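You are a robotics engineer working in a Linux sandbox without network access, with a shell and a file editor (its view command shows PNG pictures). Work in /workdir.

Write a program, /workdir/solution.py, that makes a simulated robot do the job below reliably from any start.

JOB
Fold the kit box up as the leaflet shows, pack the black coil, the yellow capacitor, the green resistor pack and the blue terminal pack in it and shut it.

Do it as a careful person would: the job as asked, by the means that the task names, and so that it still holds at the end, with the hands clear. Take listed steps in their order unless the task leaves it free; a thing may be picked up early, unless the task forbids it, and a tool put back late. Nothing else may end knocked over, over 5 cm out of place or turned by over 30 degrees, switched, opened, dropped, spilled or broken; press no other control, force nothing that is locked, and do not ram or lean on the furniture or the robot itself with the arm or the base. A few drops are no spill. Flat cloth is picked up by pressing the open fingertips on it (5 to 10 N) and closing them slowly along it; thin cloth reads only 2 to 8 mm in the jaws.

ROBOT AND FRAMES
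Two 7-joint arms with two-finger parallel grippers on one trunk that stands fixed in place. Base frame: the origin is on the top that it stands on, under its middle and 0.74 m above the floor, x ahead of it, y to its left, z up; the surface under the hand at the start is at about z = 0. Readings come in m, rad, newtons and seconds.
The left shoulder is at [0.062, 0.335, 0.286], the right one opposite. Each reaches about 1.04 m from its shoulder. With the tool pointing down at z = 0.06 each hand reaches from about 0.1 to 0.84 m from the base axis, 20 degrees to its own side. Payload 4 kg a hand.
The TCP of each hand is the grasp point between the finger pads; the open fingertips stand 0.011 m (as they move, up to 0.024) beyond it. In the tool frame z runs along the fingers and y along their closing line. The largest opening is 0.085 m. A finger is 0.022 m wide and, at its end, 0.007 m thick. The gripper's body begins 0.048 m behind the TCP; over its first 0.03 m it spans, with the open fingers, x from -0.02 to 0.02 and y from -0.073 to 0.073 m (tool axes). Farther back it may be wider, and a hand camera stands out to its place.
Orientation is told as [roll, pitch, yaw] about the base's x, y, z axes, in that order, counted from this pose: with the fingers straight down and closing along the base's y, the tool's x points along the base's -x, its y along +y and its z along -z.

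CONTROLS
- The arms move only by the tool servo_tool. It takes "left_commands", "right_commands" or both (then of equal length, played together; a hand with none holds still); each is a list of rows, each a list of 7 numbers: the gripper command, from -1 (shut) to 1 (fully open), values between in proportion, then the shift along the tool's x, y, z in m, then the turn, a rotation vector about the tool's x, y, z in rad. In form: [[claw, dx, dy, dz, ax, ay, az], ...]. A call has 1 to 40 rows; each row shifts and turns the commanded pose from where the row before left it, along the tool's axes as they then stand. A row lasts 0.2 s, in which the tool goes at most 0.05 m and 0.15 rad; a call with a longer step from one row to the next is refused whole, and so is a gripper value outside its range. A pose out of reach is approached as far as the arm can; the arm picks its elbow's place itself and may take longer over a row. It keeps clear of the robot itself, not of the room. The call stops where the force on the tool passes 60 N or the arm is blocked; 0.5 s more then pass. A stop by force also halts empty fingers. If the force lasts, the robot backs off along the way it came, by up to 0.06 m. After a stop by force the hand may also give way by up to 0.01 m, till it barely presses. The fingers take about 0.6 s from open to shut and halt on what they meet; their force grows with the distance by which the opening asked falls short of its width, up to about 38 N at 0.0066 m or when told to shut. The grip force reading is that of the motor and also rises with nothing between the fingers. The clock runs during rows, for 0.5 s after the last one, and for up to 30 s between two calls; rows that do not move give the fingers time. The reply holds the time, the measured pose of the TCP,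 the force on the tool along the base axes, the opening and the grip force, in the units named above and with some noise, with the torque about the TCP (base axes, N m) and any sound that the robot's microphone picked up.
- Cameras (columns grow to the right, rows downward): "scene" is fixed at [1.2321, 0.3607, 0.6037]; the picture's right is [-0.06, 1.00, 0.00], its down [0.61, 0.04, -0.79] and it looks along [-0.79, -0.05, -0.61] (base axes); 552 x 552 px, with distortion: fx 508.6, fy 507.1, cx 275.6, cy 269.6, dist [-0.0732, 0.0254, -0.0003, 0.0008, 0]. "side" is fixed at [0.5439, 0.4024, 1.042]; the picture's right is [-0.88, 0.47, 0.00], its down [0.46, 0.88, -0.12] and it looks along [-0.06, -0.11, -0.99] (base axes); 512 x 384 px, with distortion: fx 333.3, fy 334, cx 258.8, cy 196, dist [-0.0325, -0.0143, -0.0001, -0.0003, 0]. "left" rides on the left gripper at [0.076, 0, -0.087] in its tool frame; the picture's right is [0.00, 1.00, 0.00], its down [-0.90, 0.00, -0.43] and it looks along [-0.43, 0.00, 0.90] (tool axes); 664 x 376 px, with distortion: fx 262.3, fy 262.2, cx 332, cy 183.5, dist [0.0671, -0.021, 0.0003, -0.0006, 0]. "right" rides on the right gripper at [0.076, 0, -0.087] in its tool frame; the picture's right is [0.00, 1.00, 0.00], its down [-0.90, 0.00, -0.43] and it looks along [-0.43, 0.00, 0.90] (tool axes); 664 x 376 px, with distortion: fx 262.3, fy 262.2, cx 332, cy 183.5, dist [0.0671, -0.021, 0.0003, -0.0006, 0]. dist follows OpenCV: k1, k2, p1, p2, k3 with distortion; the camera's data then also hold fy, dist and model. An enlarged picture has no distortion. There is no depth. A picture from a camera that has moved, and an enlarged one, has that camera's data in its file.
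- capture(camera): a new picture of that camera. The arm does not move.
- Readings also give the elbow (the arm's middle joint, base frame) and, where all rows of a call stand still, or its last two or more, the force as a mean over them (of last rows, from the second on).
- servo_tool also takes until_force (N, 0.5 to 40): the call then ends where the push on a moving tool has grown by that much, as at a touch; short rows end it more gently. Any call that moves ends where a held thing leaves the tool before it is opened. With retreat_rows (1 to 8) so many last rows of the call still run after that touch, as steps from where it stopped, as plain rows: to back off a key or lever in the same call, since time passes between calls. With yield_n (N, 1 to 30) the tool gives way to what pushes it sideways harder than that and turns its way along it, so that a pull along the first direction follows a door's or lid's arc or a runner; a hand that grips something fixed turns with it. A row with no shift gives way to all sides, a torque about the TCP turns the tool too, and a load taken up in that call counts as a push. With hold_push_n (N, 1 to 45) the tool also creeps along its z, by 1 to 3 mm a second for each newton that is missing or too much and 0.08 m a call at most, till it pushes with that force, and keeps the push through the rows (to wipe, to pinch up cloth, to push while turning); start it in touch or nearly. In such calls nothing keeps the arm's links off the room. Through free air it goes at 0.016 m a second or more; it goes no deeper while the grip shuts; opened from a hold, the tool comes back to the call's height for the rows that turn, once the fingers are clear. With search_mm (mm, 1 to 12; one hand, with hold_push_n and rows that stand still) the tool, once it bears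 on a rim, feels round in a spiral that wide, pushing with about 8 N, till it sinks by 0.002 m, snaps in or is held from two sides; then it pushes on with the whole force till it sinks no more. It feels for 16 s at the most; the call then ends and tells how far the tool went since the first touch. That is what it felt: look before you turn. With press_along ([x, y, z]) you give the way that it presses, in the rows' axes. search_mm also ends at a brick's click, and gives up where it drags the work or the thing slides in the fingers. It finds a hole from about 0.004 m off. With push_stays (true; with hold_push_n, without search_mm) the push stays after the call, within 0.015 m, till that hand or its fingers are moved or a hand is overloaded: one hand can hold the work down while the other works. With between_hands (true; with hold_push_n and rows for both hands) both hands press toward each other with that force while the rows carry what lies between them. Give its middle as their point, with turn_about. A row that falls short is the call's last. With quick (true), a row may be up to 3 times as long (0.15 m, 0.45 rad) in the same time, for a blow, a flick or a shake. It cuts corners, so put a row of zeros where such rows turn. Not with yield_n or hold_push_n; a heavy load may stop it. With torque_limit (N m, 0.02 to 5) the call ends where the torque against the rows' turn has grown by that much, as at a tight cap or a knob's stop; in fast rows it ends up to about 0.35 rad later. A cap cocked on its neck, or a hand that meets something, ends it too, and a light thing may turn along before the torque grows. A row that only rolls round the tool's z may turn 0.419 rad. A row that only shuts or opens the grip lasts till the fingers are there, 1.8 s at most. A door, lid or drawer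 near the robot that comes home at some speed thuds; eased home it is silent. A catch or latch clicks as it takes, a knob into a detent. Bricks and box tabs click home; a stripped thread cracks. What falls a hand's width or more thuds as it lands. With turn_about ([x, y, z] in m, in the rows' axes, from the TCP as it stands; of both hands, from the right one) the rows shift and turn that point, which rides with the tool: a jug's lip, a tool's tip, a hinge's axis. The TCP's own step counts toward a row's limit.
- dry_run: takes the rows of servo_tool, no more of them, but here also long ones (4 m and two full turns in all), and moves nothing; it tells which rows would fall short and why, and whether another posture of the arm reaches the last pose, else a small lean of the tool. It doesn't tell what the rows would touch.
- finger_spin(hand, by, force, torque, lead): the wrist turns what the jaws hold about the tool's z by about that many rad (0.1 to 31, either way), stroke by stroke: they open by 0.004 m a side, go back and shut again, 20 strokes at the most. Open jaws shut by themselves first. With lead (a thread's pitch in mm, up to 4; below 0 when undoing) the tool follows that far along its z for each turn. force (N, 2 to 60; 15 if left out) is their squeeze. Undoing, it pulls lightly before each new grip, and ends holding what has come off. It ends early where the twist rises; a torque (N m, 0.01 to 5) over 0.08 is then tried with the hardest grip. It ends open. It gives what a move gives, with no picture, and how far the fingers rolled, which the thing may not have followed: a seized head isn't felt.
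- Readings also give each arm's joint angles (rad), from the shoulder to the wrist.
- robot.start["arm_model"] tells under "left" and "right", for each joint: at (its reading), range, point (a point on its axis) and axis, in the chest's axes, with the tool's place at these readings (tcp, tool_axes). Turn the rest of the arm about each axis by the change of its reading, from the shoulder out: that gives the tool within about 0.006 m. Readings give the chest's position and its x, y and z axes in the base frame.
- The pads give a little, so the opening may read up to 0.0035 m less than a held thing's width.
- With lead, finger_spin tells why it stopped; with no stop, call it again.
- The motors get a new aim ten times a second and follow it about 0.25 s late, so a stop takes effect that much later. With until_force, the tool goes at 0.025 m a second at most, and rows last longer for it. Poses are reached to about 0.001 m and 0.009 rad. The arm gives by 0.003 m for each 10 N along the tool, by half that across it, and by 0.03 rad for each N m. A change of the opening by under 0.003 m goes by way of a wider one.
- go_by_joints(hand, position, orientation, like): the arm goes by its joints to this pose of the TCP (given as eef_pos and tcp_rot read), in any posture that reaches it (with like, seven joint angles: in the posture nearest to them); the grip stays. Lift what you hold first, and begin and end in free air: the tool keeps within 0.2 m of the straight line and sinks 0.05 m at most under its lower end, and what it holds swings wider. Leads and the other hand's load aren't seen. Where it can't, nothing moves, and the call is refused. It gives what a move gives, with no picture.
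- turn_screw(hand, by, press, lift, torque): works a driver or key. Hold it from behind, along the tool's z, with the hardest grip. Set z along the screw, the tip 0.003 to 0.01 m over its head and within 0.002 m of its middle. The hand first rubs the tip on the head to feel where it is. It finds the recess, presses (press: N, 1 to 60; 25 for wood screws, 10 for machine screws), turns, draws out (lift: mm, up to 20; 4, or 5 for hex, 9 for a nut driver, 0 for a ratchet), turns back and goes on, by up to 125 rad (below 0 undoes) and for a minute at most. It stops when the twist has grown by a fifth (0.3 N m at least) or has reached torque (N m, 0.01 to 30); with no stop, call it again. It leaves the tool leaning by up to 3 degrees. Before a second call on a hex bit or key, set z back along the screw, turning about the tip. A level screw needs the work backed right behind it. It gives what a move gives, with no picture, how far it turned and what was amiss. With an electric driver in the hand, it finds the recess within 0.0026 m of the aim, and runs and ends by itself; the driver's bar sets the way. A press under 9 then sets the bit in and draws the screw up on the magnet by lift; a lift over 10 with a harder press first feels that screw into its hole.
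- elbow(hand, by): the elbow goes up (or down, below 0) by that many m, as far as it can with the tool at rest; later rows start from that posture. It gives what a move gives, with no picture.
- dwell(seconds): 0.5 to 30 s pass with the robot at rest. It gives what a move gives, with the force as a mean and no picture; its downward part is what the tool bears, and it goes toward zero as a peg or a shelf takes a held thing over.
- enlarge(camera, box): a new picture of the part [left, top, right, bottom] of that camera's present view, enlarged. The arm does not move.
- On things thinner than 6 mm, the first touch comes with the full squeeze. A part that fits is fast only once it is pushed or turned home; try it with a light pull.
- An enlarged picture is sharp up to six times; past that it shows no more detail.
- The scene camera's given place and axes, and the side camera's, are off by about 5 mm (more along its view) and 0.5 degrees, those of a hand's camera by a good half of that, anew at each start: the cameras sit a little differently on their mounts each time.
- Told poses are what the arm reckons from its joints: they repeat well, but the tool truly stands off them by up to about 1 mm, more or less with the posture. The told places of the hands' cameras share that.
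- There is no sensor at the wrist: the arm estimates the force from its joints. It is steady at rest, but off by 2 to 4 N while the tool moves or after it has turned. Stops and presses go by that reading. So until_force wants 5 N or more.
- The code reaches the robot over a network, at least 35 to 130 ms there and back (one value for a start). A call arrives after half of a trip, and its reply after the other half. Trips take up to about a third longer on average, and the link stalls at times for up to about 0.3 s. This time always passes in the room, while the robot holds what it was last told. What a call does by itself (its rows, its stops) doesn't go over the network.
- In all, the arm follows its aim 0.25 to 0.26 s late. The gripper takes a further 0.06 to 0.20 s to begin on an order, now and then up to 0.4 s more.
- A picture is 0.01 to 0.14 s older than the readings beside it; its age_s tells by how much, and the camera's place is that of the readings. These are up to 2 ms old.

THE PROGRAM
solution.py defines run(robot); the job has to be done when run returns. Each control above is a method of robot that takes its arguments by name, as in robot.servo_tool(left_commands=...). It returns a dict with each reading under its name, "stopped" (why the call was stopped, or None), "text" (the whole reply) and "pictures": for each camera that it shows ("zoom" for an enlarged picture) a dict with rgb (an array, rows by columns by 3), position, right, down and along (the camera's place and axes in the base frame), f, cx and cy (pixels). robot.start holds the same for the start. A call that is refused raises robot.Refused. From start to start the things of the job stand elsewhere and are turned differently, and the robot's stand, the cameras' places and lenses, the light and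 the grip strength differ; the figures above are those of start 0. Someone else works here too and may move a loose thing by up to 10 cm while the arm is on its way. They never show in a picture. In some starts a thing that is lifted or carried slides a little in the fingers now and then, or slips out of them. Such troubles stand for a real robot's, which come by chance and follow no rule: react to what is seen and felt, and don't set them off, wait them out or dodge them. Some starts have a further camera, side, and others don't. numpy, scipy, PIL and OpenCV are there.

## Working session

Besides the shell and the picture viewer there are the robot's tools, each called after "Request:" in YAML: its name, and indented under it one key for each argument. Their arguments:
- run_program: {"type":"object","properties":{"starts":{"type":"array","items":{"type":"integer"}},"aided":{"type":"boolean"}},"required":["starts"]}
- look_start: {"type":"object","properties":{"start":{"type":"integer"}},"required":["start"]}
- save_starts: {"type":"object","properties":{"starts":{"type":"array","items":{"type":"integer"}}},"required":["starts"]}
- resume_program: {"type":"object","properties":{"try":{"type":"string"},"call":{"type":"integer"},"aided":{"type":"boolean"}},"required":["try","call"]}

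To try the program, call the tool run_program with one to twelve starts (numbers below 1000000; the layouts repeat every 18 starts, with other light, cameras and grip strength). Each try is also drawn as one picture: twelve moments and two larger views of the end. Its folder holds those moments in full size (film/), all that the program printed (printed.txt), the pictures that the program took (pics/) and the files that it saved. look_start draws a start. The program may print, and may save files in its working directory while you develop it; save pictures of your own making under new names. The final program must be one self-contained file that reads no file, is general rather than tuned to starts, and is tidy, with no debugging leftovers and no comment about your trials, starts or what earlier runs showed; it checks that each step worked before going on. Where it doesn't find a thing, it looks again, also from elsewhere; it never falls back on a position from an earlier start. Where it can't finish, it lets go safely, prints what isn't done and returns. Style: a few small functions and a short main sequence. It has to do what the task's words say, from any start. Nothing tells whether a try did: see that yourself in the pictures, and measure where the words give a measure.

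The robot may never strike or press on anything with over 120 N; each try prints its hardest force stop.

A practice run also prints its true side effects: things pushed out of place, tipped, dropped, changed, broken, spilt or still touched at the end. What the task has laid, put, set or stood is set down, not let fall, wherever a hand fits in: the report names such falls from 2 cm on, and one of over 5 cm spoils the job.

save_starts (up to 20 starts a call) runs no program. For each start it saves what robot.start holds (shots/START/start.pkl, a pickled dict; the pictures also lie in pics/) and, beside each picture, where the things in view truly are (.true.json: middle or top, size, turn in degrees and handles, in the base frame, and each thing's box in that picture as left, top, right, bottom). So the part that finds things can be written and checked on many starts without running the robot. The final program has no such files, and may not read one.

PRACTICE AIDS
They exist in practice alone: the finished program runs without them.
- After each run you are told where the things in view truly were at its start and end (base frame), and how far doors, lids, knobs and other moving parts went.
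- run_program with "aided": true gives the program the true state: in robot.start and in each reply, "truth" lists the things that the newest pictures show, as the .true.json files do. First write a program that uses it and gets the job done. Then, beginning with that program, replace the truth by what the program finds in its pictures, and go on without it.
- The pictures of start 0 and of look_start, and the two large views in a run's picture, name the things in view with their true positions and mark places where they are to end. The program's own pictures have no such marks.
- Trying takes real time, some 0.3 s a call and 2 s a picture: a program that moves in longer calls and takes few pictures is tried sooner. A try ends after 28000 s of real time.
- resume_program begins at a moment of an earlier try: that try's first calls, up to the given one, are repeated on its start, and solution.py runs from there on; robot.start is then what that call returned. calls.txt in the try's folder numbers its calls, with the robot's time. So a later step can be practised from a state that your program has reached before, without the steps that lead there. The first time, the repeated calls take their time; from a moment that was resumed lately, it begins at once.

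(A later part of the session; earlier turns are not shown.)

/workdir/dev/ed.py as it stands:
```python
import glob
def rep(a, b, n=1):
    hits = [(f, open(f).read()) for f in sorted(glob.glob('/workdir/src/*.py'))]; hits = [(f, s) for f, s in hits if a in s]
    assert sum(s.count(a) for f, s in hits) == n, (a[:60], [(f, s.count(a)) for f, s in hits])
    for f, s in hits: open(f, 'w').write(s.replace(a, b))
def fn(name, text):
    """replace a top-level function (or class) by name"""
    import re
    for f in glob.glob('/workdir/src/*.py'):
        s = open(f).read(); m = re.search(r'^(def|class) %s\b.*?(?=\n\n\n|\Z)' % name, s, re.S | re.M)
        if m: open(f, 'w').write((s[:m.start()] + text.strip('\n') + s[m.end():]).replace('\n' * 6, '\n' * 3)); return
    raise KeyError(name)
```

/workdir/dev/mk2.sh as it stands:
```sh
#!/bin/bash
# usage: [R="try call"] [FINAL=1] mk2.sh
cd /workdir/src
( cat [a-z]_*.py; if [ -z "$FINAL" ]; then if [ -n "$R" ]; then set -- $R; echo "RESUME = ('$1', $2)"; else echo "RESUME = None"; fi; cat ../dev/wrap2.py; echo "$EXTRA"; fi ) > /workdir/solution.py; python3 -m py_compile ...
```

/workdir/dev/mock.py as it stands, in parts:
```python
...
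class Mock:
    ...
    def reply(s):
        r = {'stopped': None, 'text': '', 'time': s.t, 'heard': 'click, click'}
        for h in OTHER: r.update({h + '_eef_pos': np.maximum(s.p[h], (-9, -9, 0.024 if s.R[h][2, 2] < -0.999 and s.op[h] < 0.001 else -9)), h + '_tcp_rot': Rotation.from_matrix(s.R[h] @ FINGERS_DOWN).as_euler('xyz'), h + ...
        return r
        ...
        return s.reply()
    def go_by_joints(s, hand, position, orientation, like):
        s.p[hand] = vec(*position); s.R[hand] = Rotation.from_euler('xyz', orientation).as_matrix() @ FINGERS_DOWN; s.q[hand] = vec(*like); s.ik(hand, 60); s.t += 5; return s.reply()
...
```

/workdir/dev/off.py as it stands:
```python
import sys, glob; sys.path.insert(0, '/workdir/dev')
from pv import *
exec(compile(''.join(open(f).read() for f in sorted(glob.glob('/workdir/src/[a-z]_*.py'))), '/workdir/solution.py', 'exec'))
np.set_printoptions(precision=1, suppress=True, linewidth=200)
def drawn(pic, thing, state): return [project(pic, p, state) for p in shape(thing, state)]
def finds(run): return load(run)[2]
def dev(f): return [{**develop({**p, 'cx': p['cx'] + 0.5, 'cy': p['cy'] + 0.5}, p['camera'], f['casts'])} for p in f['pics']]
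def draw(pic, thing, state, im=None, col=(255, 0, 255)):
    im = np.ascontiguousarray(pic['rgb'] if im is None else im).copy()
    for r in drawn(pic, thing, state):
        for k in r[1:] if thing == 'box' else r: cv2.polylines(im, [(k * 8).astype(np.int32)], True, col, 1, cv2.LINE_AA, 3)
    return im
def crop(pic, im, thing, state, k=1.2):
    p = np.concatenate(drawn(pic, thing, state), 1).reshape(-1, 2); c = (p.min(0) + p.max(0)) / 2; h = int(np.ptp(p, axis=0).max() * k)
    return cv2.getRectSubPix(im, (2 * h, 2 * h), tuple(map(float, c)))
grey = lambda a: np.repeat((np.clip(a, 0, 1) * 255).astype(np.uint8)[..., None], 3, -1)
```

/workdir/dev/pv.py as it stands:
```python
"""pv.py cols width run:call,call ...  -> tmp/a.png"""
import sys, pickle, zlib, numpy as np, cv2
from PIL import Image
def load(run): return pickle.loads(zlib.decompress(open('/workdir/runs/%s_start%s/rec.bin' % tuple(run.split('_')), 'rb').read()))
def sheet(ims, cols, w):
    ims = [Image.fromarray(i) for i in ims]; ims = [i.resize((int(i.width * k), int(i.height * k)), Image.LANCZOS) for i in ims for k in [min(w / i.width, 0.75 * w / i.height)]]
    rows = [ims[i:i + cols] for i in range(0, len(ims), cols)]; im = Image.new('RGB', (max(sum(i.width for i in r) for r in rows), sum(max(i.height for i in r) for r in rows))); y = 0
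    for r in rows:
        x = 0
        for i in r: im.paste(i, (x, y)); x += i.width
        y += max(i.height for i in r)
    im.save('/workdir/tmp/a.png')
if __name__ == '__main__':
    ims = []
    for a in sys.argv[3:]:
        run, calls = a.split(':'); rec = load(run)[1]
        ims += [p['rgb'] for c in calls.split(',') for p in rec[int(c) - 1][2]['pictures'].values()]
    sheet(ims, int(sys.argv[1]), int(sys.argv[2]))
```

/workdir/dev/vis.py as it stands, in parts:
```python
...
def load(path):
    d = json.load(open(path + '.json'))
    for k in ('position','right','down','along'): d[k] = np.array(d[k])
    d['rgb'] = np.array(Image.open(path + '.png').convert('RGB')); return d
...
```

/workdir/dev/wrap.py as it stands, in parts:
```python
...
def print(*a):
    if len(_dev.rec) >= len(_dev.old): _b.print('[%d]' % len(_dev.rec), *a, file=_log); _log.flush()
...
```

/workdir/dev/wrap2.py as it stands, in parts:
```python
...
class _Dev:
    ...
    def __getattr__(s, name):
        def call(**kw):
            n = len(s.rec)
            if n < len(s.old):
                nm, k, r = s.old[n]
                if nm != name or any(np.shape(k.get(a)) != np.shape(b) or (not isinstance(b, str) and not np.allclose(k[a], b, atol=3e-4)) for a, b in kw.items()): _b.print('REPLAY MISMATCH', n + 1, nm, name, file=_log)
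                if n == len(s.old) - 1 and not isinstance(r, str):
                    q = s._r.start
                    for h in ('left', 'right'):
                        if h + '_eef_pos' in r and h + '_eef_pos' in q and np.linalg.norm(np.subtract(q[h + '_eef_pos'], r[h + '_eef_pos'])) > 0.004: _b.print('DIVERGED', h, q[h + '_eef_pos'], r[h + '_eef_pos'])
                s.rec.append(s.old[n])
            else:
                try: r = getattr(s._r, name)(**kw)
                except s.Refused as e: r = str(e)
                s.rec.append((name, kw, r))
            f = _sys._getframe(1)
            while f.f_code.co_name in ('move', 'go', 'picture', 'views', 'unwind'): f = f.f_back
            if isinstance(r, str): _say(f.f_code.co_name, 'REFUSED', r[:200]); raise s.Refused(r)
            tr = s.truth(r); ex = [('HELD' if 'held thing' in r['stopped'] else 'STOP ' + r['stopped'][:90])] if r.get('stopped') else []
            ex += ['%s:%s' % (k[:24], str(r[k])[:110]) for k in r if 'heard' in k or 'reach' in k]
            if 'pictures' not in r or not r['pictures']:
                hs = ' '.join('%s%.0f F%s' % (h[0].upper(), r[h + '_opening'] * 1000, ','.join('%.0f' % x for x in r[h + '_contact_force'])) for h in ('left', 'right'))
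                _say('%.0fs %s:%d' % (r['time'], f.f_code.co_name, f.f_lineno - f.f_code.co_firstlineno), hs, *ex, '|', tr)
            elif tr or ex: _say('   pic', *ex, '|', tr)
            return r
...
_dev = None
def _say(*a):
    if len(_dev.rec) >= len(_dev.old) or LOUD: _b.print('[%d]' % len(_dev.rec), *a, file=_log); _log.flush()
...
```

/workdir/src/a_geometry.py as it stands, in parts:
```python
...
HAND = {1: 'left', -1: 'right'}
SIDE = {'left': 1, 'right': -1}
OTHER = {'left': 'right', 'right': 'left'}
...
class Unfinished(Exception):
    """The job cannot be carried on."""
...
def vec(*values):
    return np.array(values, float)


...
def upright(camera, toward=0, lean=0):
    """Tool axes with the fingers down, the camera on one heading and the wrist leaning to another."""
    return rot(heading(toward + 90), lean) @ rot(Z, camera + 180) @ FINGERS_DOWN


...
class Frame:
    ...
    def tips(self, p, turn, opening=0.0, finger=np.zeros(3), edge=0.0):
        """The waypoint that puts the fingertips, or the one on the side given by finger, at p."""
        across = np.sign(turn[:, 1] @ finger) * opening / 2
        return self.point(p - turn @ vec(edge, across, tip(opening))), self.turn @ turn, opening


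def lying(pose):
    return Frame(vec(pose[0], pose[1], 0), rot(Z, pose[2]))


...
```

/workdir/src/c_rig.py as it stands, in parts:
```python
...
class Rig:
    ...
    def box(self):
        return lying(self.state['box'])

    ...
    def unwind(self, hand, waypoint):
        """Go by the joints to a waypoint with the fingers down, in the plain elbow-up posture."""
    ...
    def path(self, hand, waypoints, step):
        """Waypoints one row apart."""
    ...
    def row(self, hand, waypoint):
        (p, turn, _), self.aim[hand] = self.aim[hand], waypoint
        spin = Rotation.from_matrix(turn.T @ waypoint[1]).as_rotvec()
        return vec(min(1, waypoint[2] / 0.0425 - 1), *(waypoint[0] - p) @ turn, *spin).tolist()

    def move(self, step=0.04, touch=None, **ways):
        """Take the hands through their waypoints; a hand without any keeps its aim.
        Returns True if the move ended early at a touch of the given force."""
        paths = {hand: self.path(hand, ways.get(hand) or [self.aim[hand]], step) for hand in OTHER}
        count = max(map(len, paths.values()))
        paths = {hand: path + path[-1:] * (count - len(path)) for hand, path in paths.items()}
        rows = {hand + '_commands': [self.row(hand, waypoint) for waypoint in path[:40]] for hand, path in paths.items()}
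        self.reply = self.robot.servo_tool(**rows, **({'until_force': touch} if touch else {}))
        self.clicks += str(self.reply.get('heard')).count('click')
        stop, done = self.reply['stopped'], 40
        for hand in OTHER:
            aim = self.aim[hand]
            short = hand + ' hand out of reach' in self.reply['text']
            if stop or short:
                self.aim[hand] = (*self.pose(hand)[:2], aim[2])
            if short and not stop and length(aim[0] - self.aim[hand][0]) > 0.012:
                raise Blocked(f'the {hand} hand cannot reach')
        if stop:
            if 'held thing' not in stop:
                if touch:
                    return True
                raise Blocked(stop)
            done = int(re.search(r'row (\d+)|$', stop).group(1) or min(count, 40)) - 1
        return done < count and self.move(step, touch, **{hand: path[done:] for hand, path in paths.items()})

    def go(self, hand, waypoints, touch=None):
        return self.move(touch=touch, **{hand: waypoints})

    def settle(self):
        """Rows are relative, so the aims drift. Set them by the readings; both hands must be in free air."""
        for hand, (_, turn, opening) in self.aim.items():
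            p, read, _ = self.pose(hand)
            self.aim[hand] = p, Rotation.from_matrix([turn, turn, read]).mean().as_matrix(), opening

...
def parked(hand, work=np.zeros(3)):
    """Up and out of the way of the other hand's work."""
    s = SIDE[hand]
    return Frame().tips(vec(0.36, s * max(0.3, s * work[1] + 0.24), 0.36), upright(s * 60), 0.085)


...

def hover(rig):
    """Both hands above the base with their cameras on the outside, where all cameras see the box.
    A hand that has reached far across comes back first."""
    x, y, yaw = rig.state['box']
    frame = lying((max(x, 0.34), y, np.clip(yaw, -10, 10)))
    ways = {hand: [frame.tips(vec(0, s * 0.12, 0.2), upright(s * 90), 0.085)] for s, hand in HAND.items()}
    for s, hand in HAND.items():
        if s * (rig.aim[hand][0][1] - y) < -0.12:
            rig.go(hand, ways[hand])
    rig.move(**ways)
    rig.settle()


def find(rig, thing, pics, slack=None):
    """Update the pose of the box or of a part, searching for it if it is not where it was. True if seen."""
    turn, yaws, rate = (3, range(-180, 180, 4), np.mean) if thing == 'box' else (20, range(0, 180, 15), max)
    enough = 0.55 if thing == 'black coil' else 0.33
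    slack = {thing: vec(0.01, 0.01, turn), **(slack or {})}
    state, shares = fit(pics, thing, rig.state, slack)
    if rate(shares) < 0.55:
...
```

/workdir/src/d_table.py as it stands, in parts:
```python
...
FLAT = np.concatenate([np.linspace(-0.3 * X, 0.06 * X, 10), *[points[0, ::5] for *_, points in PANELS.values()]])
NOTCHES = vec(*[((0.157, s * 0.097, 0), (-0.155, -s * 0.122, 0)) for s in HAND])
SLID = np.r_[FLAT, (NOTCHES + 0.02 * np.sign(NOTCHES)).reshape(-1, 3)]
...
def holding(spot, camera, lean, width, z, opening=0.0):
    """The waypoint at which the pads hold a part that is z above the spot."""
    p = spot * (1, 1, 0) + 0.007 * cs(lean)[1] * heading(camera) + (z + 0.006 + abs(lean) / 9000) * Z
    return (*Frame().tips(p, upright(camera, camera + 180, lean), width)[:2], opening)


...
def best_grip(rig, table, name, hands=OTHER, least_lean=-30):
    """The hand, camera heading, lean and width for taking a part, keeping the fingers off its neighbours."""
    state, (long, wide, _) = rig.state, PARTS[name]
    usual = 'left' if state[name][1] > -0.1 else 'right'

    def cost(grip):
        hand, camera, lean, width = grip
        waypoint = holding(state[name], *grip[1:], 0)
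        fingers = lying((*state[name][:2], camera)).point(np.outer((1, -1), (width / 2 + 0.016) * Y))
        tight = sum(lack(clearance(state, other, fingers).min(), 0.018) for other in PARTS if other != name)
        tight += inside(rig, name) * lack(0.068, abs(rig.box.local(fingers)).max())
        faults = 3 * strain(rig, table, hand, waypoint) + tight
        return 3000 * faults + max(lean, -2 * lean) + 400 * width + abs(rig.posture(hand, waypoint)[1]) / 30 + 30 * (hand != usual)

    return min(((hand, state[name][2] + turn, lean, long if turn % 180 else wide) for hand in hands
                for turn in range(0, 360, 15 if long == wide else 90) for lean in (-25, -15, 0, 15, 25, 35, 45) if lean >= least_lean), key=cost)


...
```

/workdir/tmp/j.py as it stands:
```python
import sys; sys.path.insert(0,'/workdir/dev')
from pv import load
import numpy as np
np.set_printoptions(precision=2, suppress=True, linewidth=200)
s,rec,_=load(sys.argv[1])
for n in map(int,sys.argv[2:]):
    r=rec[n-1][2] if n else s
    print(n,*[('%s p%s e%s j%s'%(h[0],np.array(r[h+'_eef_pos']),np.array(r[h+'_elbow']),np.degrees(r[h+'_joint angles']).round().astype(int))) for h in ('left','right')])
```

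```bash
cd /workdir && cat > tmp/x2.py <<'E'
_take = take
def take(rig, table, name, *limits):
    if len(_dev.rec) < 204: return _take(rig, table, name, *limits)
    shown = 0
    for hand in OTHER:
        rig.unwind(OTHER[hand], parked(OTHER[hand], rig.state[name]))
        rig.unwind(hand, Frame().tips(vec(0.33, -0.05, 0.2), upright(-90), 0.054))
        for turn in (0, 70, 90, 110, 160, 180, 200, 250, 270, 290):
            o = []
            for lean in (-35, -25, -15, 0, 15, 25, 35, 45, 55):
                aim = rig.aim[hand]
                rows = [rig.row(hand, w) for w in rig.path(hand, [holding(rig.state[name], rig.state[name][2] + turn, lean, 0.04, z, 0.06) for z in (0.075, 0)], 0.04)]
                rig.aim[hand] = aim
                r = rig.robot.dry_run(**{hand + '_commands': rows[:40]}); t = r['text']
                if shown < 2 and lean in (25, 45) and turn == 180: _say('TEXT', [k for k in r], t[:700]); shown += 1
                m = re.findall(r'short by ([\d.]+) m', t)
                o.append('%d:%s%s' % (lean, 'ok' if not m else '%d' % (1000 * max(map(float, m))), 'b' * ('body' in t)))
            _say('DRY', hand, turn, *o)
    raise Unfinished('x')
E
sed -i "s/if 'pictures' not in r or not r\['pictures'\]:/if name == 'dry_run': pass\n            elif 'pictures' not in r or not r['pictures']:/" dev/wrap2.py; R="055_start86 204" EXTRA="$(cat tmp/x2.py)" dev/mk2.sh
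```

```text
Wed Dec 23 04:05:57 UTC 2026
```

Request:
resume_program:
  try: "055_start86"
  call: 204
  aided: true

```text
start 86: the program ran to its end; ended at 490 s after 185 calls; force stops 0; side effects: none; picture: runs/056_start86/film.png
truly, at the start (base frame, m): kit box middle [0.225, 0.102, 0.002], turned -4.0 degrees; black coil middle [0.195, -0.278, 0.011], turned 140.0 degrees; kit box inside top [0.225, 0.104, 0.003], turned -4.0 degrees; yellow capacitor middle [0.032, -0.225, 0.011], turned -174.0 degrees; green resistor pack middle [0.287, -0.277, 0.009], turned -53.0 degrees; blue terminal pack middle [0.049, -0.144, 0.011], turned -24.0 degrees; kit box right front ear middle [0.329, -0.023, 0.002], turned to -0.0 degrees (shut 90.0, open 0.0); kit box right side middle [0.337, 0.094, 0.002], turned to 0.0 degrees (shut 90.0, open 0.0); kit box wall top middle [0.215, -0.044, 0.002], turned to -0.0 degrees (shut 90.0, open 0.0); kit box front wall middle [0.217, -0.015, 0.002], turned to -0.0 degrees (shut 90.0, open 0.0); kit box inner wall middle [0.213, -0.072, 0.002], turned to 0.0 degrees (shut 90.0, open 0.0); kit box right back ear middle [0.344, 0.211, 0.002], turned to 0.0 degrees (shut 90.0, open 0.0); kit box left front ear middle [0.105, -0.008, 0.002], turned to -0.0 degrees (shut 90.0, open 0.0); kit box back wall middle [0.233, 0.219, 0.002], turned to -0.0 degrees (shut 90.0, open 0.0); kit box left side middle [0.113, 0.109, 0.002], turned to 0.0 degrees (shut 90.0, open 0.0)
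truly, at the end (base frame, m): kit box middle [0.312, 0.019, 0.002], turned 55.0 degrees; black coil middle [0.303, 0.076, 0.014], turned 39.0 degrees; kit box inside top [0.31, 0.02, 0.003], turned 55.0 degrees; yellow capacitor middle [0.032, -0.225, 0.011], turned -174.0 degrees; green resistor pack middle [0.332, -0.406, 0.009], turned -59.0 degrees; blue terminal pack middle [0.049, -0.144, 0.011], turned -24.0 degrees; kit box wall top middle [0.384, -0.031, 0.053], turned to 87.0 degrees (shut 90.0, open 0.0); kit box left front ear middle [0.352, -0.078, 0.028], turned to 89.6 degrees (shut 90.0, open 0.0); kit box inner wall middle [0.381, -0.029, 0.028], turned to 92.1 degrees (shut 90.0, open 0.0); kit box front wall middle [0.387, -0.033, 0.027], turned to 89.4 degrees (shut 90.0, open 0.0); kit box left side middle [0.262, -0.052, 0.027], turned to 89.1 degrees (shut 90.0, open 0.0); kit box right front ear middle [0.417, 0.017, 0.028], turned to 89.6 degrees (shut 90.0, open 0.0); kit box right side middle [0.361, 0.091, 0.027], turned to 89.1 degrees (shut 90.0, open 0.0); kit box left back ear middle [0.204, 0.023, 0.027], turned to 85.1 degrees (shut 90.0, open 0.0); kit box right back ear middle [0.27, 0.119, 0.027], turned to 84.5 degrees (shut 90.0, open 0.0); kit box left lid wing middle [0.108, 0.045, 0.105], turned to 49.2 degrees (shut 90.0, open 0.0)
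truly, parts that move: kit box right front ear turns from 90 (shut) to 0 (open) degrees: -0 at the start, -11.5 to 114.8 on the way, 89.6 at the end; kit box right side turns from 90 (shut) to 0 (open) degrees: 0 at the start, -0.1 to 90.6 on the way, 89.1 at the end; kit box wall top turns from 90 (shut) to 0 (open) degrees: -0 at the start, -0.1 to 96.9 on the way, 87 at the end; kit box front wall turns from 90 (shut) to 0 (open) degrees: -0 at the start, -0 to 91.2 on the way, 89.4 at the end; kit box inner wall turns from 90 (shut) to 0 (open) degrees: 0 at the start, 0 to 107.6 on the way, 92.1 at the end; kit box right back ear turns from 90 (shut) to 0 (open) degrees: 0 at the start, -11.5 to 89.3 on the way, 84.5 at the end; kit box left front ear turns from 90 (shut) to 0 (open) degrees: -0 at the start, -15.9 to 108.5 on the way, 89.6 at the end; kit box back wall turns from 90 (shut) to 0 (open) degrees: -0 at the start, -10.3 to 28.6 on the way, 28.6 at the end
put_aside was broken off: the green resistor pack slipped out
Stopped: x. Not done: pack the parts, shut the box.
```

```bash
cd /workdir && ls runs | tail -1; cat runs/$(ls runs | tail -1)/log.txt | cut -c1-500 | head -60
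```

```text
056_start86
[204]    see black [51 87] err -1.2 0.8 -0.0 
[204]    see yello [33 59] err 3.5 0.8 -0.5 
[204]    see green [83 0] err 2.5 4.4 -0.4 
[204]    see blue [75 83] err 1.2 0.5 0.5 
[205] 456s take:4 L54 F-3,0,-0 R85 F-1,-1,-1 | lid=22 leafl(-236,8,133 y85 t0) top=87 inner=92
[206] 462s take:5 L54 F-1,-0,1 R85 F-1,1,-2 | 
[215] DRY left 0 -35:11b -25:21b -15:28b 0:30b 15:19b 25:ok 35:6b 45:29b 55:17b
[224] DRY left 70 -35:ok -25:ok -15:ok 0:4 15:8b 25:11b 35:6b 45:15b 55:5
[233] DRY left 90 -35:ok -25:ok -15:ok 0:ok 15:15 25:9 35:8 45:14 55:17
[242] DRY left 110 -35:16b -25:ok -15:ok 0:7 15:11 25:4 35:13 45:7 55:10
[251] DRY left 160 -35:ok -25:ok -15:ok 0:6b 15:10b 25:9b 35:5b 45:25b 55:24b
[257] TEXT ['stopped', 'text', 'left hand would fall short', 'truth', 'pictures'] left hand would fall short: row 11 (row 11: the arm would meet the robot's body; short by 0.015 m and 0.07 rad; no clear posture reaches the last pose from here; it does with the tool turned by [-0.244, -0.017, 0.105] rad about the base axes)
[259] TEXT ['stopped', 'text', 'left hand would fall short', 'truth', 'pictures'] left hand would fall short: row 12 (row 12: the arm would meet the robot's body; short by 0.005 m and 0.017 rad; no clear posture reaches the last pose from here; it does with the tool turned by [-0.192, -0.017, 0.192] rad about the base axes)
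[260] DRY left 180 -35:ok -25:33 -15:7 0:33b 15:22b 25:15b 35:10b 45:5b 55:ok
[269] DRY left 200 -35:20 -25:5 -15:21 0:17 15:ok 25:ok 35:ok 45:ok 55:ok
[278] DRY left 250 -35:14 -25:18 -15:33 0:8 15:31 25:ok 35:ok 45:ok 55:ok
[287] DRY left 270 -35:6 -25:17 -15:23b 0:35 15:31 25:ok 35:ok 45:25b 55:9b
[296] DRY left 290 -35:21 -25:5 -15:20 0:21 15:23 25:ok 35:30b 45:24b 55:36b
[297] 475s take:4 L54 F-1,-2,2 R85 F-2,1,-2 | lw=44
[298] 480s take:5 L54 F-1,-2,0 R85 F1,-2,-2 | 
[307] DRY right 0 -35:7 -25:16 -15:7 0:19 15:7 25:7 35:27 45:10 55:ok
[316] DRY right 70 -35:ok -25:ok -15:12 0:13 15:3 25:12 35:14 45:13b 55:8
[325] DRY right 90 -35:ok -25:ok -15:15 0:6 15:14 25:7 35:10 45:12 55:5
[334] DRY right 110 -35:ok -25:ok -15:8 0:12 15:10 25:12 35:7 45:5 55:14
[343] DRY right 160 -35:ok -25:36 -15:3 0:13 15:10 25:4 35:9 45:4 55:15b
[352] DRY right 180 -35:3b -25:6 -15:12 0:8 15:3 25:11 35:11 45:7 55:15b
[361] DRY right 200 -35:7 -25:3 -15:4 0:11 15:6 25:7 35:ok 45:ok 55:ok
[370] DRY right 250 -35:15 -25:35 -15:11 0:6 15:10 25:ok 35:ok 45:ok 55:ok
[379] DRY right 270 -35:6 -25:25 -15:8 0:6 15:42 25:ok 35:ok 45:4b 55:10b
[388] DRY right 290 -35:23 -25:11 -15:35 0:6 15:10 25:ok 35:ok 45:24b 55:36b
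[389] 490s rise:3 L69 F-1,-2,0 R85 F2,-1,-2 | 
```

```bash
cd /workdir && cat > tmp/j3.py <<'E'
import sys,re; sys.path.insert(0,'/workdir/dev')
from off import *
for run in sys.argv[1:]:
    s,rec,_=load(run); a,b=run.split('_'); L=open(f'/workdir/runs/{a}_start{b}/log.txt').read()
    ns=[(int(n),w) for n,w in re.findall(r'\[(\d+)\] \d+s (hover|not_packed|tuck_flap:16)',L)]
    for h in OTHER: print(run,h[0],' '.join('%s%d'%('' if w=='hover' else w[0],np.degrees(rec[n-1][2][h+'_joint angles'][2])) for n,w in ns))
    E=np.array([r['right_elbow'] for _,_,r in rec if not isinstance(r,str) and 'right_elbow' in r]); print('   lowest right elbow',E[E[:,2].argmin()],'min y',E[E[:,1].argmin()])
E
python3 tmp/j3.py 048_216 048_208 048_125 047_207 047_200 | cut -c1-200; python3 dev/vis.py 6 330 $(for n in 100 101 102 103 105 106 107 108 109 110 111 112 113 114 115 116 117; do ls shots/$n/pics/*scene.png; done)
```

```text
048_216 l 10 11 11 17 18 22 22 26 26 25 -29 -31 n-55 -30 n-54 -4 n-24 0 n-24 0 t5 7
048_216 r 39 45 39 38 38 38 38 38 38 36 36 37 n42 35 n42 36 n41 36 n41 36 t14 41
   lowest right elbow [ 0.4 -0.1  0.4] min y [ 0.1 -0.4  0.7]
048_208 l 16 22 25 39 40 41 44 44 46 47 44 -20 -30 n-53 -30 n-53 -29 n-52 -14 n-38 -3 n-26 -4 t3 5
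048_208 r 35 34 33 30 30 32 31 33 32 32 32 32 30 n36 29 n35 29 n35 29 n34 26 n32 24 t6 34
   lowest right elbow [ 0.4 -0.1  0.4] min y [ 0.1 -0.4  0.7]
048_125 l 16 16 15 15 18 19 24 24 28 28 26 -21 -23 n-46 -24 n-47 -7 n-30 0 n-24 2 n-20 2 t6 8
048_125 r 23 23 26 22 23 24 24 25 25 24 25 25 25 n30 25 n30 24 n29 24 n29 23 n28 22 t4 31
   lowest right elbow [ 0.4 -0.1  0.4] min y [ 0.  -0.3  0.7]
047_207 l 4 5 2 13 18 21 20 26 26 25 -29 -28 n-50 -25 n-49 -19 n-41 -5 n-28 -6 t3 5
047_207 r 40 38 38 36 36 35 36 36 36 33 34 30 n36 30 n36 29 n35 29 n36 29 t9 34
   lowest right elbow [ 0.4 -0.1  0.3] min y [ 0.1 -0.4  0.7]
047_200 l 34 38 38 40 40 44 44 40 -18 -21 n-43 -16 n-40 -15 n-39 -12 n-34 -8 n-31 0 n-22 0 t7 10
047_200 r 23 24 25 26 26 26 26 26 26 25 n31 25 n31 26 n32 25 n30 24 n30 23 n30 23 t5 31
   lowest right elbow [ 0.4 -0.1  0.4] min y [ 0.  -0.3  0.7]
```

View /workdir/tmp/a.png

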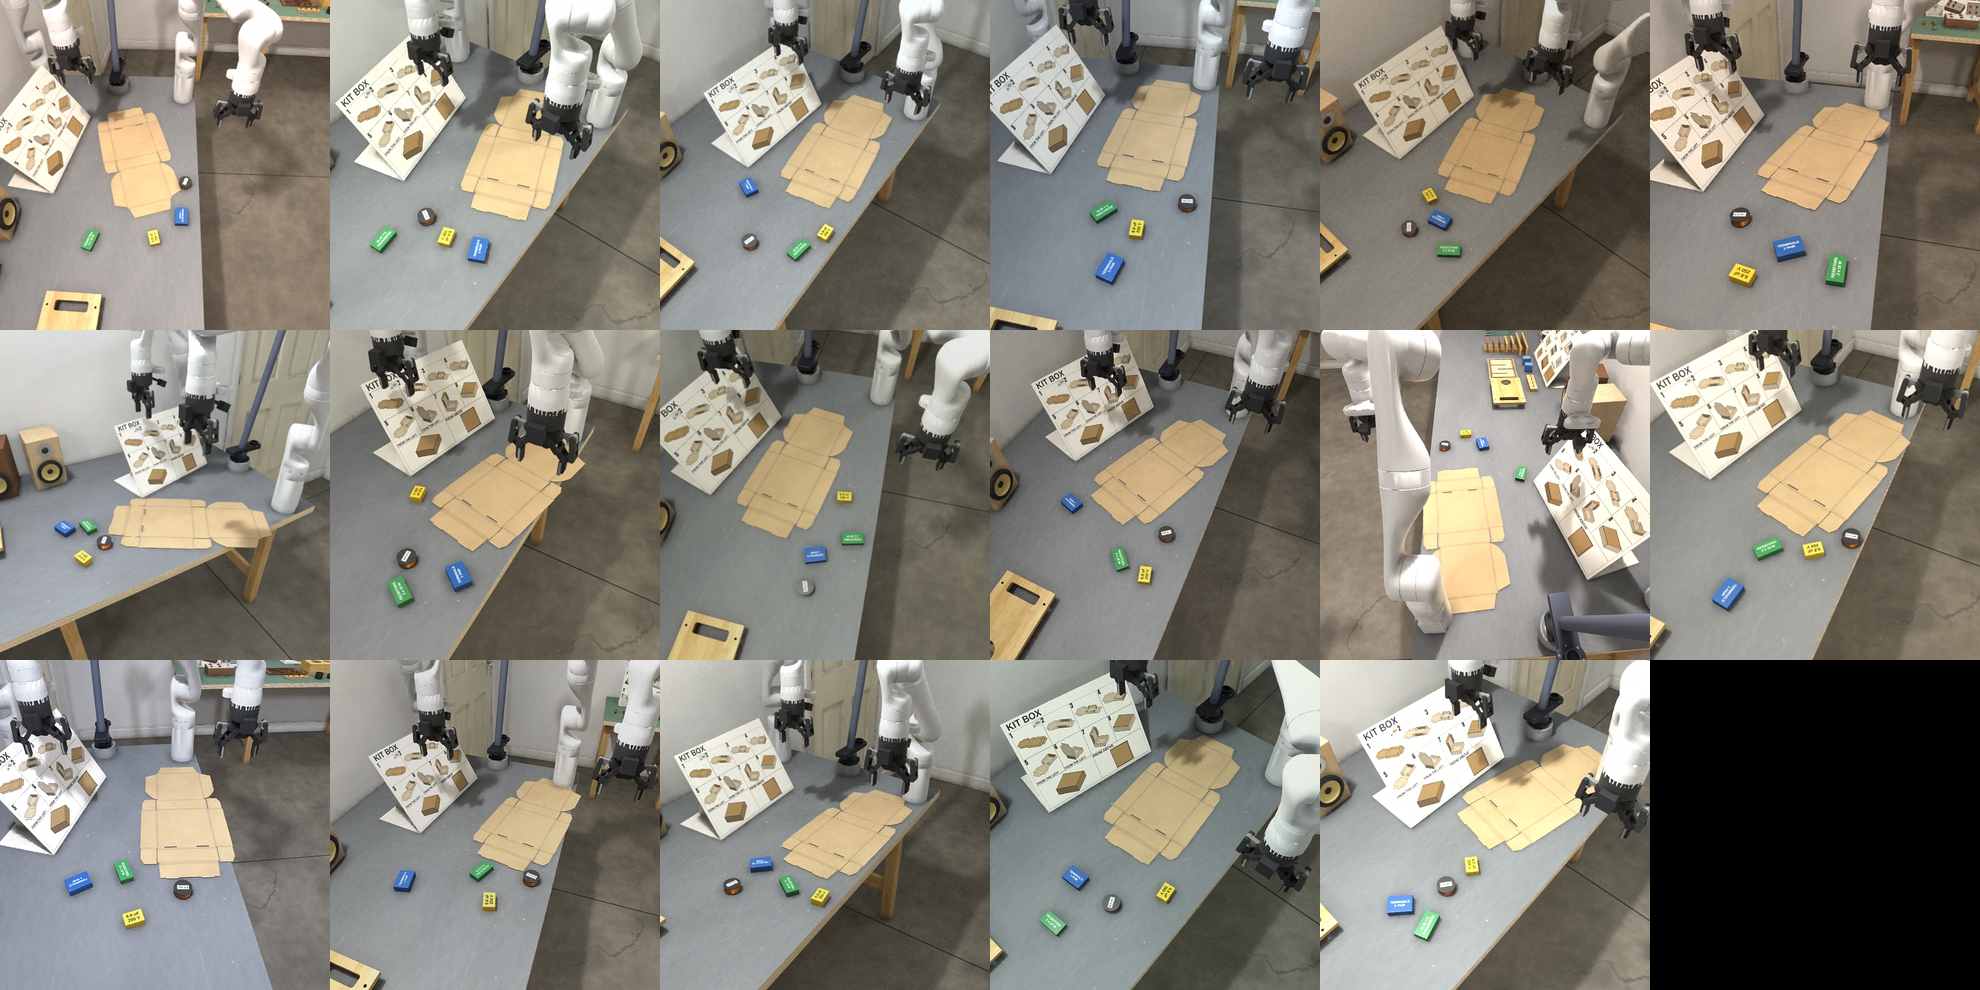

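```bash
cd /workdir/src && PYTHONPATH=../dev python3 - <<'E'
from ed import *
rep("((0.157, s * 0.097, 0), (-0.155, -s * 0.122, 0))","((0.156, s * 0.096, 0), (-0.155, -s * 0.121, 0))")
rep('''    def move(self, step=0.04''','''    def reaches(self, hand, waypoints):
        """Whether a dry run gets a hand through the waypoints."""
        aim = self.aim[hand]
        rows = [self.row(hand, waypoint) for waypoint in self.path(hand, waypoints, 0.04)[::-2][::-1]]
        self.aim[hand] = aim
        return hand + ' hand would fall short' not in self.robot.dry_run(**{hand + '_commands': rows})

    def move(self, step=0.04''')
rep('''    return min(((hand, state[name][2] + turn, lean, long if turn % 180 else wide) for hand in hands
                for turn in range(0, 360, 15 if long == wide else 90) for lean in (-25, -15, 0, 15, 25, 35, 45) if lean >= least_lean), key=cost)
''','''    grips = sorted(((hand, state[name][2] + turn, lean, long if turn % 180 else wide)
                    for hand in hands for turn in range(0, 360, 15 if long == wide else 90)
                    for lean in (-25, -15, 0, 15, 25, 35, 45) if lean >= least_lean), key=cost)
    return next((grip for grip in grips[:12] if rig.reaches(grip[0], [holding(state[name], *grip[1:], z, grip[3] + 0.015)
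                                                                      for z in (0.13, 0)])), grips[0])
''')
fn('hover','''def hover(rig):
    """Both hands above the base with their cameras on the outside, where all cameras see the box.
    A hand that has reached far across comes back first, and an arm that has wound itself up is unwound."""
    x, y, yaw = rig.state['box']

    def above(hand, z=0.2):
        return lying((max(x, 0.34), y, np.clip(yaw, -10, 10))).tips(vec(0, SIDE[hand] * 0.12, z), upright(SIDE[hand] * 90), 0.085)

    for s, hand in HAND.items():
        if s * (rig.aim[hand][0][1] - y) < -0.12:
            rig.go(hand, [above(hand)])
    rig.move(**{hand: [above(hand)] for hand in OTHER})
    for hand in OTHER:
        if abs(rig.reply[hand + '_joint angles'][2]) > 1.1:
            rig.go(hand, [above(hand, 0.32)])
            rig.unwind(hand, above(hand, 0.32))
            rig.go(hand, [above(hand)])
    rig.settle()
''')
E
cd .. && python3 - <<'E'
s=open('dev/mock.py').read()
s=s.replace("    def go_by_joints(","    def dry_run(s, **kw): return {}\n    def go_by_joints(")
open('dev/mock.py','w').write(s)
E
python3 tmp/j3.py 055_86 | cut -c1-120; dev/mk2.sh
```

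```text
055_86 l 9 1 0 20 23 24 33 34 34 31 -22 -22 n-50 -36 n-64 6 n-15 7 n-15 6 n-15 7 n-17 7 n-15 7 n-15 6 n-15 7 n-15 9 n-15
055_86 r -11 36 43 13 24 30 31 22 24 23 21 34 n44 84 n123 11 n23 10 n23 10 n23 10 n23 11 n23 10 n23 10 n23 10 n23 10 n23
   lowest right elbow [0.1 0.  0.5] min y [ 0.2 -0.6  0.6]
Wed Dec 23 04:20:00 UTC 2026
```

```bash
cd /workdir/src && PYTHONPATH=../dev python3 - <<'E'
from ed import *
rep("vec(0.36, s * max(0.3, s * work[1] + 0.24), 0.36)","vec(0.46, s * max(0.28, s * work[1] + 0.24), 0.35)")
E
cd .. && (python3 dev/mock.py 104 > tmp/o1 & python3 dev/mock.py 108 > tmp/o2; wait; cat tmp/o1 tmp/o2); dev/mk2.sh
```

```text
104  goal [  0.3    0.03 -32.  ] green r 126>132/15 [ 0.33 -0.42] slid [  0.301   0.019 -34.8  ] black r -119>-79/15 [0.308 0.075] yello l -177>176/35 [ 0.165 -0.195] yello r 176>169/25 [ 0.33 -0.24] yello r -12>-78/0 [ 0.338 -0.034] green r -44>12/0 [0.282 0.011] blue  r 69>64/-15 [ 0.33 -0.24] blue  r -26>14/0 [0.382 0.034] 
    537 s, 152 calls, 131 pics, cpu 25; rise left j6 115, slide left j4 142, pinned right j7 190, bend_ears left j4 142, bend_ears right pole overlap -13, bend_ears right j7 178, roll_inner_w right j4 145, take right j4 142, carry right j4 141, take right pole overlap -8, carry right pole overlap -8, tuck_wings right j4 148, tuck_flap right j4 146, hover hands overlap -3
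108  goal [ 0.46  0.21 -2.  ] black l -18>-17/15 [0.75 0.12] yello l 17>14/0 [0.615 0.   ] blue  l 57>58/15 [0.765 0.315] slid [ 0.46  0.21 -2.  ] black l -23>-47/15 [0.442 0.247] yello l 12>-47/0 [0.523 0.164] green l -28>43/15 [0.453 0.172] blue  l 61>43/0 [0.527 0.237] 
    440 s, 135 calls, 117 pics, cpu 25; 
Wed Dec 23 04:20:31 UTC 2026
```

Request:
run_program:
  starts: [86,212]
  aided: true

```text
start 86: the program ran to its end; ended at 580 s after 331 calls; force stops 0; side effects: none; picture: runs/057_start86/film.png
truly, at the start (base frame, m): kit box middle [0.225, 0.102, 0.002], turned -4.0 degrees; black coil middle [0.195, -0.278, 0.011], turned 140.0 degrees; kit box inside top [0.225, 0.104, 0.003], turned -4.0 degrees; yellow capacitor middle [0.032, -0.225, 0.011], turned -174.0 degrees; green resistor pack middle [0.287, -0.277, 0.009], turned -53.0 degrees; blue terminal pack middle [0.049, -0.144, 0.011], turned -24.0 degrees; kit box right front ear middle [0.329, -0.023, 0.002], turned to -0.0 degrees (shut 90.0, open 0.0); kit box right side middle [0.337, 0.094, 0.002], turned to 0.0 degrees (shut 90.0, open 0.0); kit box wall top middle [0.215, -0.044, 0.002], turned to -0.0 degrees (shut 90.0, open 0.0); kit box front wall middle [0.217, -0.015, 0.002], turned to -0.0 degrees (shut 90.0, open 0.0); kit box inner wall middle [0.213, -0.072, 0.002], turned to 0.0 degrees (shut 90.0, open 0.0); kit box right back ear middle [0.344, 0.211, 0.002], turned to 0.0 degrees (shut 90.0, open 0.0); kit box left front ear middle [0.105, -0.008, 0.002], turned to -0.0 degrees (shut 90.0, open 0.0); kit box back wall middle [0.233, 0.219, 0.002], turned to -0.0 degrees (shut 90.0, open 0.0); kit box left side middle [0.113, 0.109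, 0.002], turned to 0.0 degrees (shut 90.0, open 0.0)
truly, at the end (base frame, m): kit box middle [0.317, 0.03, 0.002], turned 55.0 degrees; black coil middle [0.308, 0.083, 0.014], turned 39.0 degrees; yellow capacitor middle [0.328, -0.023, 0.014], turned 100.0 degrees; green resistor pack middle [0.273, 0.023, 0.012], turned 8.0 degrees; blue terminal pack middle [0.366, 0.039, 0.014], turned 9.0 degrees; kit box lid flap middle [0.39, -0.022, 0.107], turned to 42.2 degrees (shut 90.0, open 0.0); kit box right lid wing middle [0.365, 0.098, 0.066], turned to 87.1 degrees (shut 90.0, open 0.0); kit box lid middle [0.308, 0.036, 0.084], turned to 68.4 degrees (shut 90.0, open 0.0); kit box wall top middle [0.389, -0.021, 0.053], turned to 81.8 degrees (shut 90.0, open 0.0); kit box left lid wing middle [0.269, -0.037, 0.066], turned to 87.1 degrees (shut 90.0, open 0.0); kit box left front ear middle [0.356, -0.068, 0.028], turned to 89.6 degrees (shut 90.0, open 0.0); kit box right back ear middle [0.279, 0.129, 0.028], turned to 90.0 degrees (shut 90.0, open 0.0); kit box inner wall middle [0.386, -0.019, 0.028], turned to 97.3 degrees (shut 90.0, open 0.0); kit box front wall middle [0.392, -0.023, 0.027], turned to 89.5 degrees (shut 90.0, open 0.0); kit box right side middle [0.367, 0.101, 0.027], turned to 88.8 degrees (shut 90.0, open 0.0); kit box back wall middle [0.242, 0.083, 0.027], turned to 90.4 degrees (shut 90.0, open 0.0)
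truly, parts that move: kit box right front ear turns from 90 (shut) to 0 (open) degrees: -0 at the start, -13.2 to 114.2 on the way, 89.6 at the end; kit box right side turns from 90 (shut) to 0 (open) degrees: 0 at the start, -0.1 to 90.7 on the way, 88.8 at the end; kit box wall top turns from 90 (shut) to 0 (open) degrees: -0 at the start, -0.1 to 97.2 on the way, 81.8 at the end; kit box front wall turns from 90 (shut) to 0 (open) degrees: -0 at the start, -0 to 91.2 on the way, 89.5 at the end; kit box inner wall turns from 90 (shut) to 0 (open) degrees: 0 at the start, 0 to 109.8 on the way, 97.3 at the end; kit box right back ear turns from 90 (shut) to 0 (open) degrees: 0 at the start, -13.1 to 90 on the way, 90 at the end; kit box left front ear turns from 90 (shut) to 0 (open) degrees: -0 at the start, -14.9 to 107.3 on the way, 89.6 at the end; kit box back wall turns from 90 (shut) to 0 (open) degrees: -0 at the start, -8.1 to 90.4 on the way, 90.4 at the end
shut was broken off: the right hand cannot reach

start 212: the program ran to its end; ended at 572 s after 338 calls; force stops 0; side effects: none; picture: runs/057_start212/film.png
truly, at the start (base frame, m): kit box middle [0.225, 0.102, 0.002], turned -4.0 degrees; black coil middle [0.195, -0.278, 0.011], turned 140.0 degrees; kit box inside top [0.225, 0.104, 0.003], turned -4.0 degrees; yellow capacitor middle [0.032, -0.225, 0.011], turned -174.0 degrees; green resistor pack middle [0.287, -0.277, 0.009], turned -53.0 degrees; blue terminal pack middle [0.049, -0.144, 0.011], turned -24.0 degrees; kit box right front ear middle [0.329, -0.023, 0.002], turned to -0.0 degrees (shut 90.0, open 0.0); kit box right side middle [0.337, 0.094, 0.002], turned to 0.0 degrees (shut 90.0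, open 0.0); kit box right back ear middle [0.344, 0.211, 0.002], turned to 0.0 degrees (shut 90.0, open 0.0); kit box front wall middle [0.217, -0.015, 0.002], turned to -0.0 degrees (shut 90.0, open 0.0); kit box wall top middle [0.215, -0.044, 0.002], turned to -0.0 degrees (shut 90.0, open 0.0); kit box inner wall middle [0.213, -0.072, 0.002], turned to 0.0 degrees (shut 90.0, open 0.0)
truly, at the end (base frame, m): kit box middle [0.319, 0.029, 0.002], turned 55.0 degrees; black coil middle [0.312, 0.085, 0.014], turned 40.0 degrees; kit box inside top [0.318, 0.03, 0.003], turned 55.0 degrees; yellow capacitor middle [0.33, -0.025, 0.014], turned 100.0 degrees; green resistor pack middle [0.274, 0.021, 0.012], turned 10.0 degrees; blue terminal pack middle [0.37, 0.037, 0.014], turned 10.0 degrees; kit box lid flap middle [0.393, -0.023, 0.106], turned to 41.3 degrees (shut 90.0, open 0.0); kit box right lid wing middle [0.367, 0.097, 0.066], turned to 87.1 degrees (shut 90.0, open 0.0); kit box lid middle [0.311, 0.035, 0.083], turned to 69.0 degrees (shut 90.0, open 0.0); kit box wall top middle [0.392, -0.022, 0.053], turned to 82.6 degrees (shut 90.0, open 0.0); kit box left lid wing middle [0.271, -0.038, 0.066], turned to 87.1 degrees (shut 90.0, open 0.0); kit box left front ear middle [0.358, -0.069, 0.028], turned to 89.6 degrees (shut 90.0, open 0.0); kit box right back ear middle [0.281, 0.128, 0.028], turned to 89.8 degrees (shut 90.0, open 0.0); kit box inner wall middle [0.389, -0.02, 0.028], turned to 96.5 degrees (shut 90.0, open 0.0); kit box right side middle [0.37, 0.1, 0.027], turned to 88.8 degrees (shut 90.0, open 0.0); kit box front wall middle [0.394, -0.024, 0.027], turned to 89.5 degrees (shut 90.0, open 0.0)
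truly, parts that move: kit box right front ear turns from 90 (shut) to 0 (open) degrees: -0 at the start, -12.4 to 111.4 on the way, 89.6 at the end; kit box right side turns from 90 (shut) to 0 (open) degrees: 0 at the start, -0.1 to 90.6 on the way, 88.8 at the end; kit box right back ear turns from 90 (shut) to 0 (open) degrees: 0 at the start, -12.4 to 90.1 on the way, 89.8 at the end; kit box front wall turns from 90 (shut) to 0 (open) degrees: -0 at the start, -0 to 91.1 on the way, 89.5 at the end; kit box wall top turns from 90 (shut) to 0 (open) degrees: -0 at the start, -0.2 to 96.5 on the way, 82.6 at the end; kit box inner wall turns from 90 (shut) to 0 (open) degrees: 0 at the start, 0 to 109.2 on the way, 96.5 at the end; kit box right lid wing turns from 90 (shut) to 0 (open) degrees: 0 at the start, -0.2 to 113.9 on the way, 87.1 at the end; kit box lid turns from 90 (shut) to 0 (open) degrees: 0 at the start, -0.1 to 69 on the way, 69 at the end
shut was broken off: the right hand cannot reach
```

```bash
cd /workdir && for r in 86 212; do grep -nE "STOP|LOST|reach|REFUSED|leafl|click|HELD" runs/057_start$r/log.txt | grep -v -E "see (yello|blue|black)" | cut -c1-260 | head; tail -3 runs/057_start$r/log.txt | cut -c1-250; done; n=$(grep -E "tuck_flap" runs/057_start86/log.txt | head -1 | sed 's/\[\([0-9]*\)\].*/\1/'); python3 tmp/j.py 057_86 $(seq $((n-7)) $n); sed -n '70,$p' dev/wrap2.py | head -12; cat dev/off.py | tail -22
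```

```text
14:[14] look_round REFUSED it found no way there; nothing moved
109:[120] 244s wall:2 L9 F0,-2,-0 R9 F1,-5,-3 HELD | box(309,25,2 y-35 t0) inner=110 top=70
112:[123] 251s wall:2 L0 F-2,4,18 R11 F2,-4,-0 heard:click, click | box(311,26,7 y-37 t4) inner=99 top=82
113:[124] 253s wall:2 L0 F0,1,-1 R10 F0,-4,-4 HELD | box(310,25,2 y-36 t0)
172:[217] 401s take:5 L85 F1,-1,-0 R68 F0,-1,-1 | leafl(-236,8,133 y85 t0)
252:[315] 554s tuck_wings:14 L48 F-0,5,6 R46 F-1,-4,0 right hand out of reach,:row 12 (row 12: joint 4 at its end (1 is at the shoulder); short by 0.004 m and 0.017 rad) | rw=112 lid=69
253:[316] 556s tuck_wings:15 L47 F1,2,3 R45 F2,-2,0 HELD right hand out of reach,:row 1 (row 1: joint 4 at its end (1 is at the shoulder); short by 0.015 m and 0.017 rad) | box(318,33,2 y-35 t0) lw=105 rw=87
254:[317] 556s tuck_wings:15 L47 F-0,3,0 R45 F-1,-2,1 right hand out of reach,:row 1 (row 1: joint 4 at its end (1 is at the shoulder); short by 0.016 m and 0.017 rad) | 
[328] 580s hover:11 L85 F-0,1,2 R85 F1,-1,0 | 
[329]    pic | back=90
[331]    see box [60 57 64] err 1.1 0.4 179.7 lid 90/68 flap 88/42 lfe 86/90 lbe 85/90 rfe 85/90 rbe 85/90 
14:[14] look_round REFUSED it found no way there; nothing moved
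110:[121] 248s wall:2 L0 F-1,3,19 R11 F-1,-1,4 heard:click, click | box(311,22,8 y-37 t5) inner=98 top=82
168:[223] 382s take:5 L85 F-1,1,-0 R68 F1,1,1 | leafl(-236,8,133 y85 t0)
250:[323] 547s tuck_wings:14 L46 F4,4,3 R46 F-4,-4,-2 right hand out of reach,:row 12 (row 12: joint 4 at its end (1 is at the shoulder); short by 0.004 m and 0.017 rad) | rw=115 lw=114 lid=68
251:[324] 548s tuck_wings:15 L46 F2,-0,2 R45 F-2,-2,0 right hand out of reach,:row 1 (row 1: joint 4 at its end (1 is at the shoulder); short by 0.014 m and 0.017 rad) | box(319,29,2 y-35 t0) lw=108 rw=87
[334]    see box [27 45 30 39 19; 41 33 44 38 34] err 1.8 1.2 -179.9 back 32/86 lid 17/69 lw 51/87 lfe 87/90 lbe 85/90 rw 51/87 rfe 86/90 rbe 86/90 
[335] 572s hover:11 L85 F3,-2,1 R85 F-1,-0,2 | 
[338]    see box [54 54 71] err 1.9 0.1 179.8 back 90/86 lid 90/69 flap 88/41 ls 83/89 lfe 86/90 lbe 84/90 rfe 85/90 rbe 85/90 
    _finds.append(dict(n=len(_dev.rec), who=_sys._getframe(2).f_code.co_name, thing=thing, was=was, now=dict(st), T=dict(T), casts=rig.casts, slack=(a[1:] or [None])[0], pics=[{k: v for k, v in p.items() if k not in ('tones', 'table', 'box', *PARTS)} for p in a[0]]))
    if thing in T: e = 'err %.1f %.1f %.1f' % (*(st[thing][:2] - T[thing][:2]) * 1000, wrap(st[thing][2] - T[thing][2], {'box': 360, 'black coil': 0.01}.get(thing, 180)))
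    else: e = 'at %.0f %.0f %.1f' % (*st[thing][:2] * 1000, st[thing][2])
    if thing == 'box': e += ' ' + ' '.join('%s %.0f%s' % (_ab(n), st[n], '/%.0f' % T[n] if n in T else '') for n in [*PANELS, 'pitch'] if abs(st[n] - T.get(n, 0)) > 2.5)
    _say('   see', _ab(thing), '[%s]' % '; '.join(_shares), e, '' if ok else 'LOST'); return ok
_run = run
def run(robot):
    global _dev
    _dev = _Dev(robot)
    try: _run(_dev)
    except Exception: _b.print(_tb.format_exc(), file=_log); _b.print('CRASH', _tb.format_exc()[-600:])
    finally:
import sys, glob; sys.path.insert(0, '/workdir/dev')
from pv import *
exec(compile(''.join(open(f).read() for f in sorted(glob.glob('/workdir/src/[a-z]_*.py'))), '/workdir/solution.py', 'exec'))
np.set_printoptions(precision=1, suppress=True, linewidth=200)
def drawn(pic, thing, state): return [project(pic, p, state) for p in shape(thing, state)]
def finds(run): return load(run)[2]
def dev(f): return [{**develop({**p, 'cx': p['cx'] + 0.5, 'cy': p['cy'] + 0.5}, p['camera'], f['casts'])} for p in f['pics']]
def draw(pic, thing, state, im=None, col=(255, 0, 255)):
    im = np.ascontiguousarray(pic['rgb'] if im is None else im).copy()
    for r in drawn(pic, thing, state):
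        for k in r[1:] if thing == 'box' else r: cv2.polylines(im, [(k * 8).astype(np.int32)], True, col, 1, cv2.LINE_AA, 3)
    return im
def crop(pic, im, thing, state, k=1.2):
    p = np.concatenate(drawn(pic, thing, state), 1).reshape(-1, 2); c = (p.min(0) + p.max(0)) / 2; h = int(np.ptp(p, axis=0).max() * k)
    return cv2.getRectSubPix(im, (2 * h, 2 * h), tuple(map(float, c)))
grey = lambda a: np.repeat((np.clip(a, 0, 1) * 255).astype(np.uint8)[..., None], 3, -1)
```

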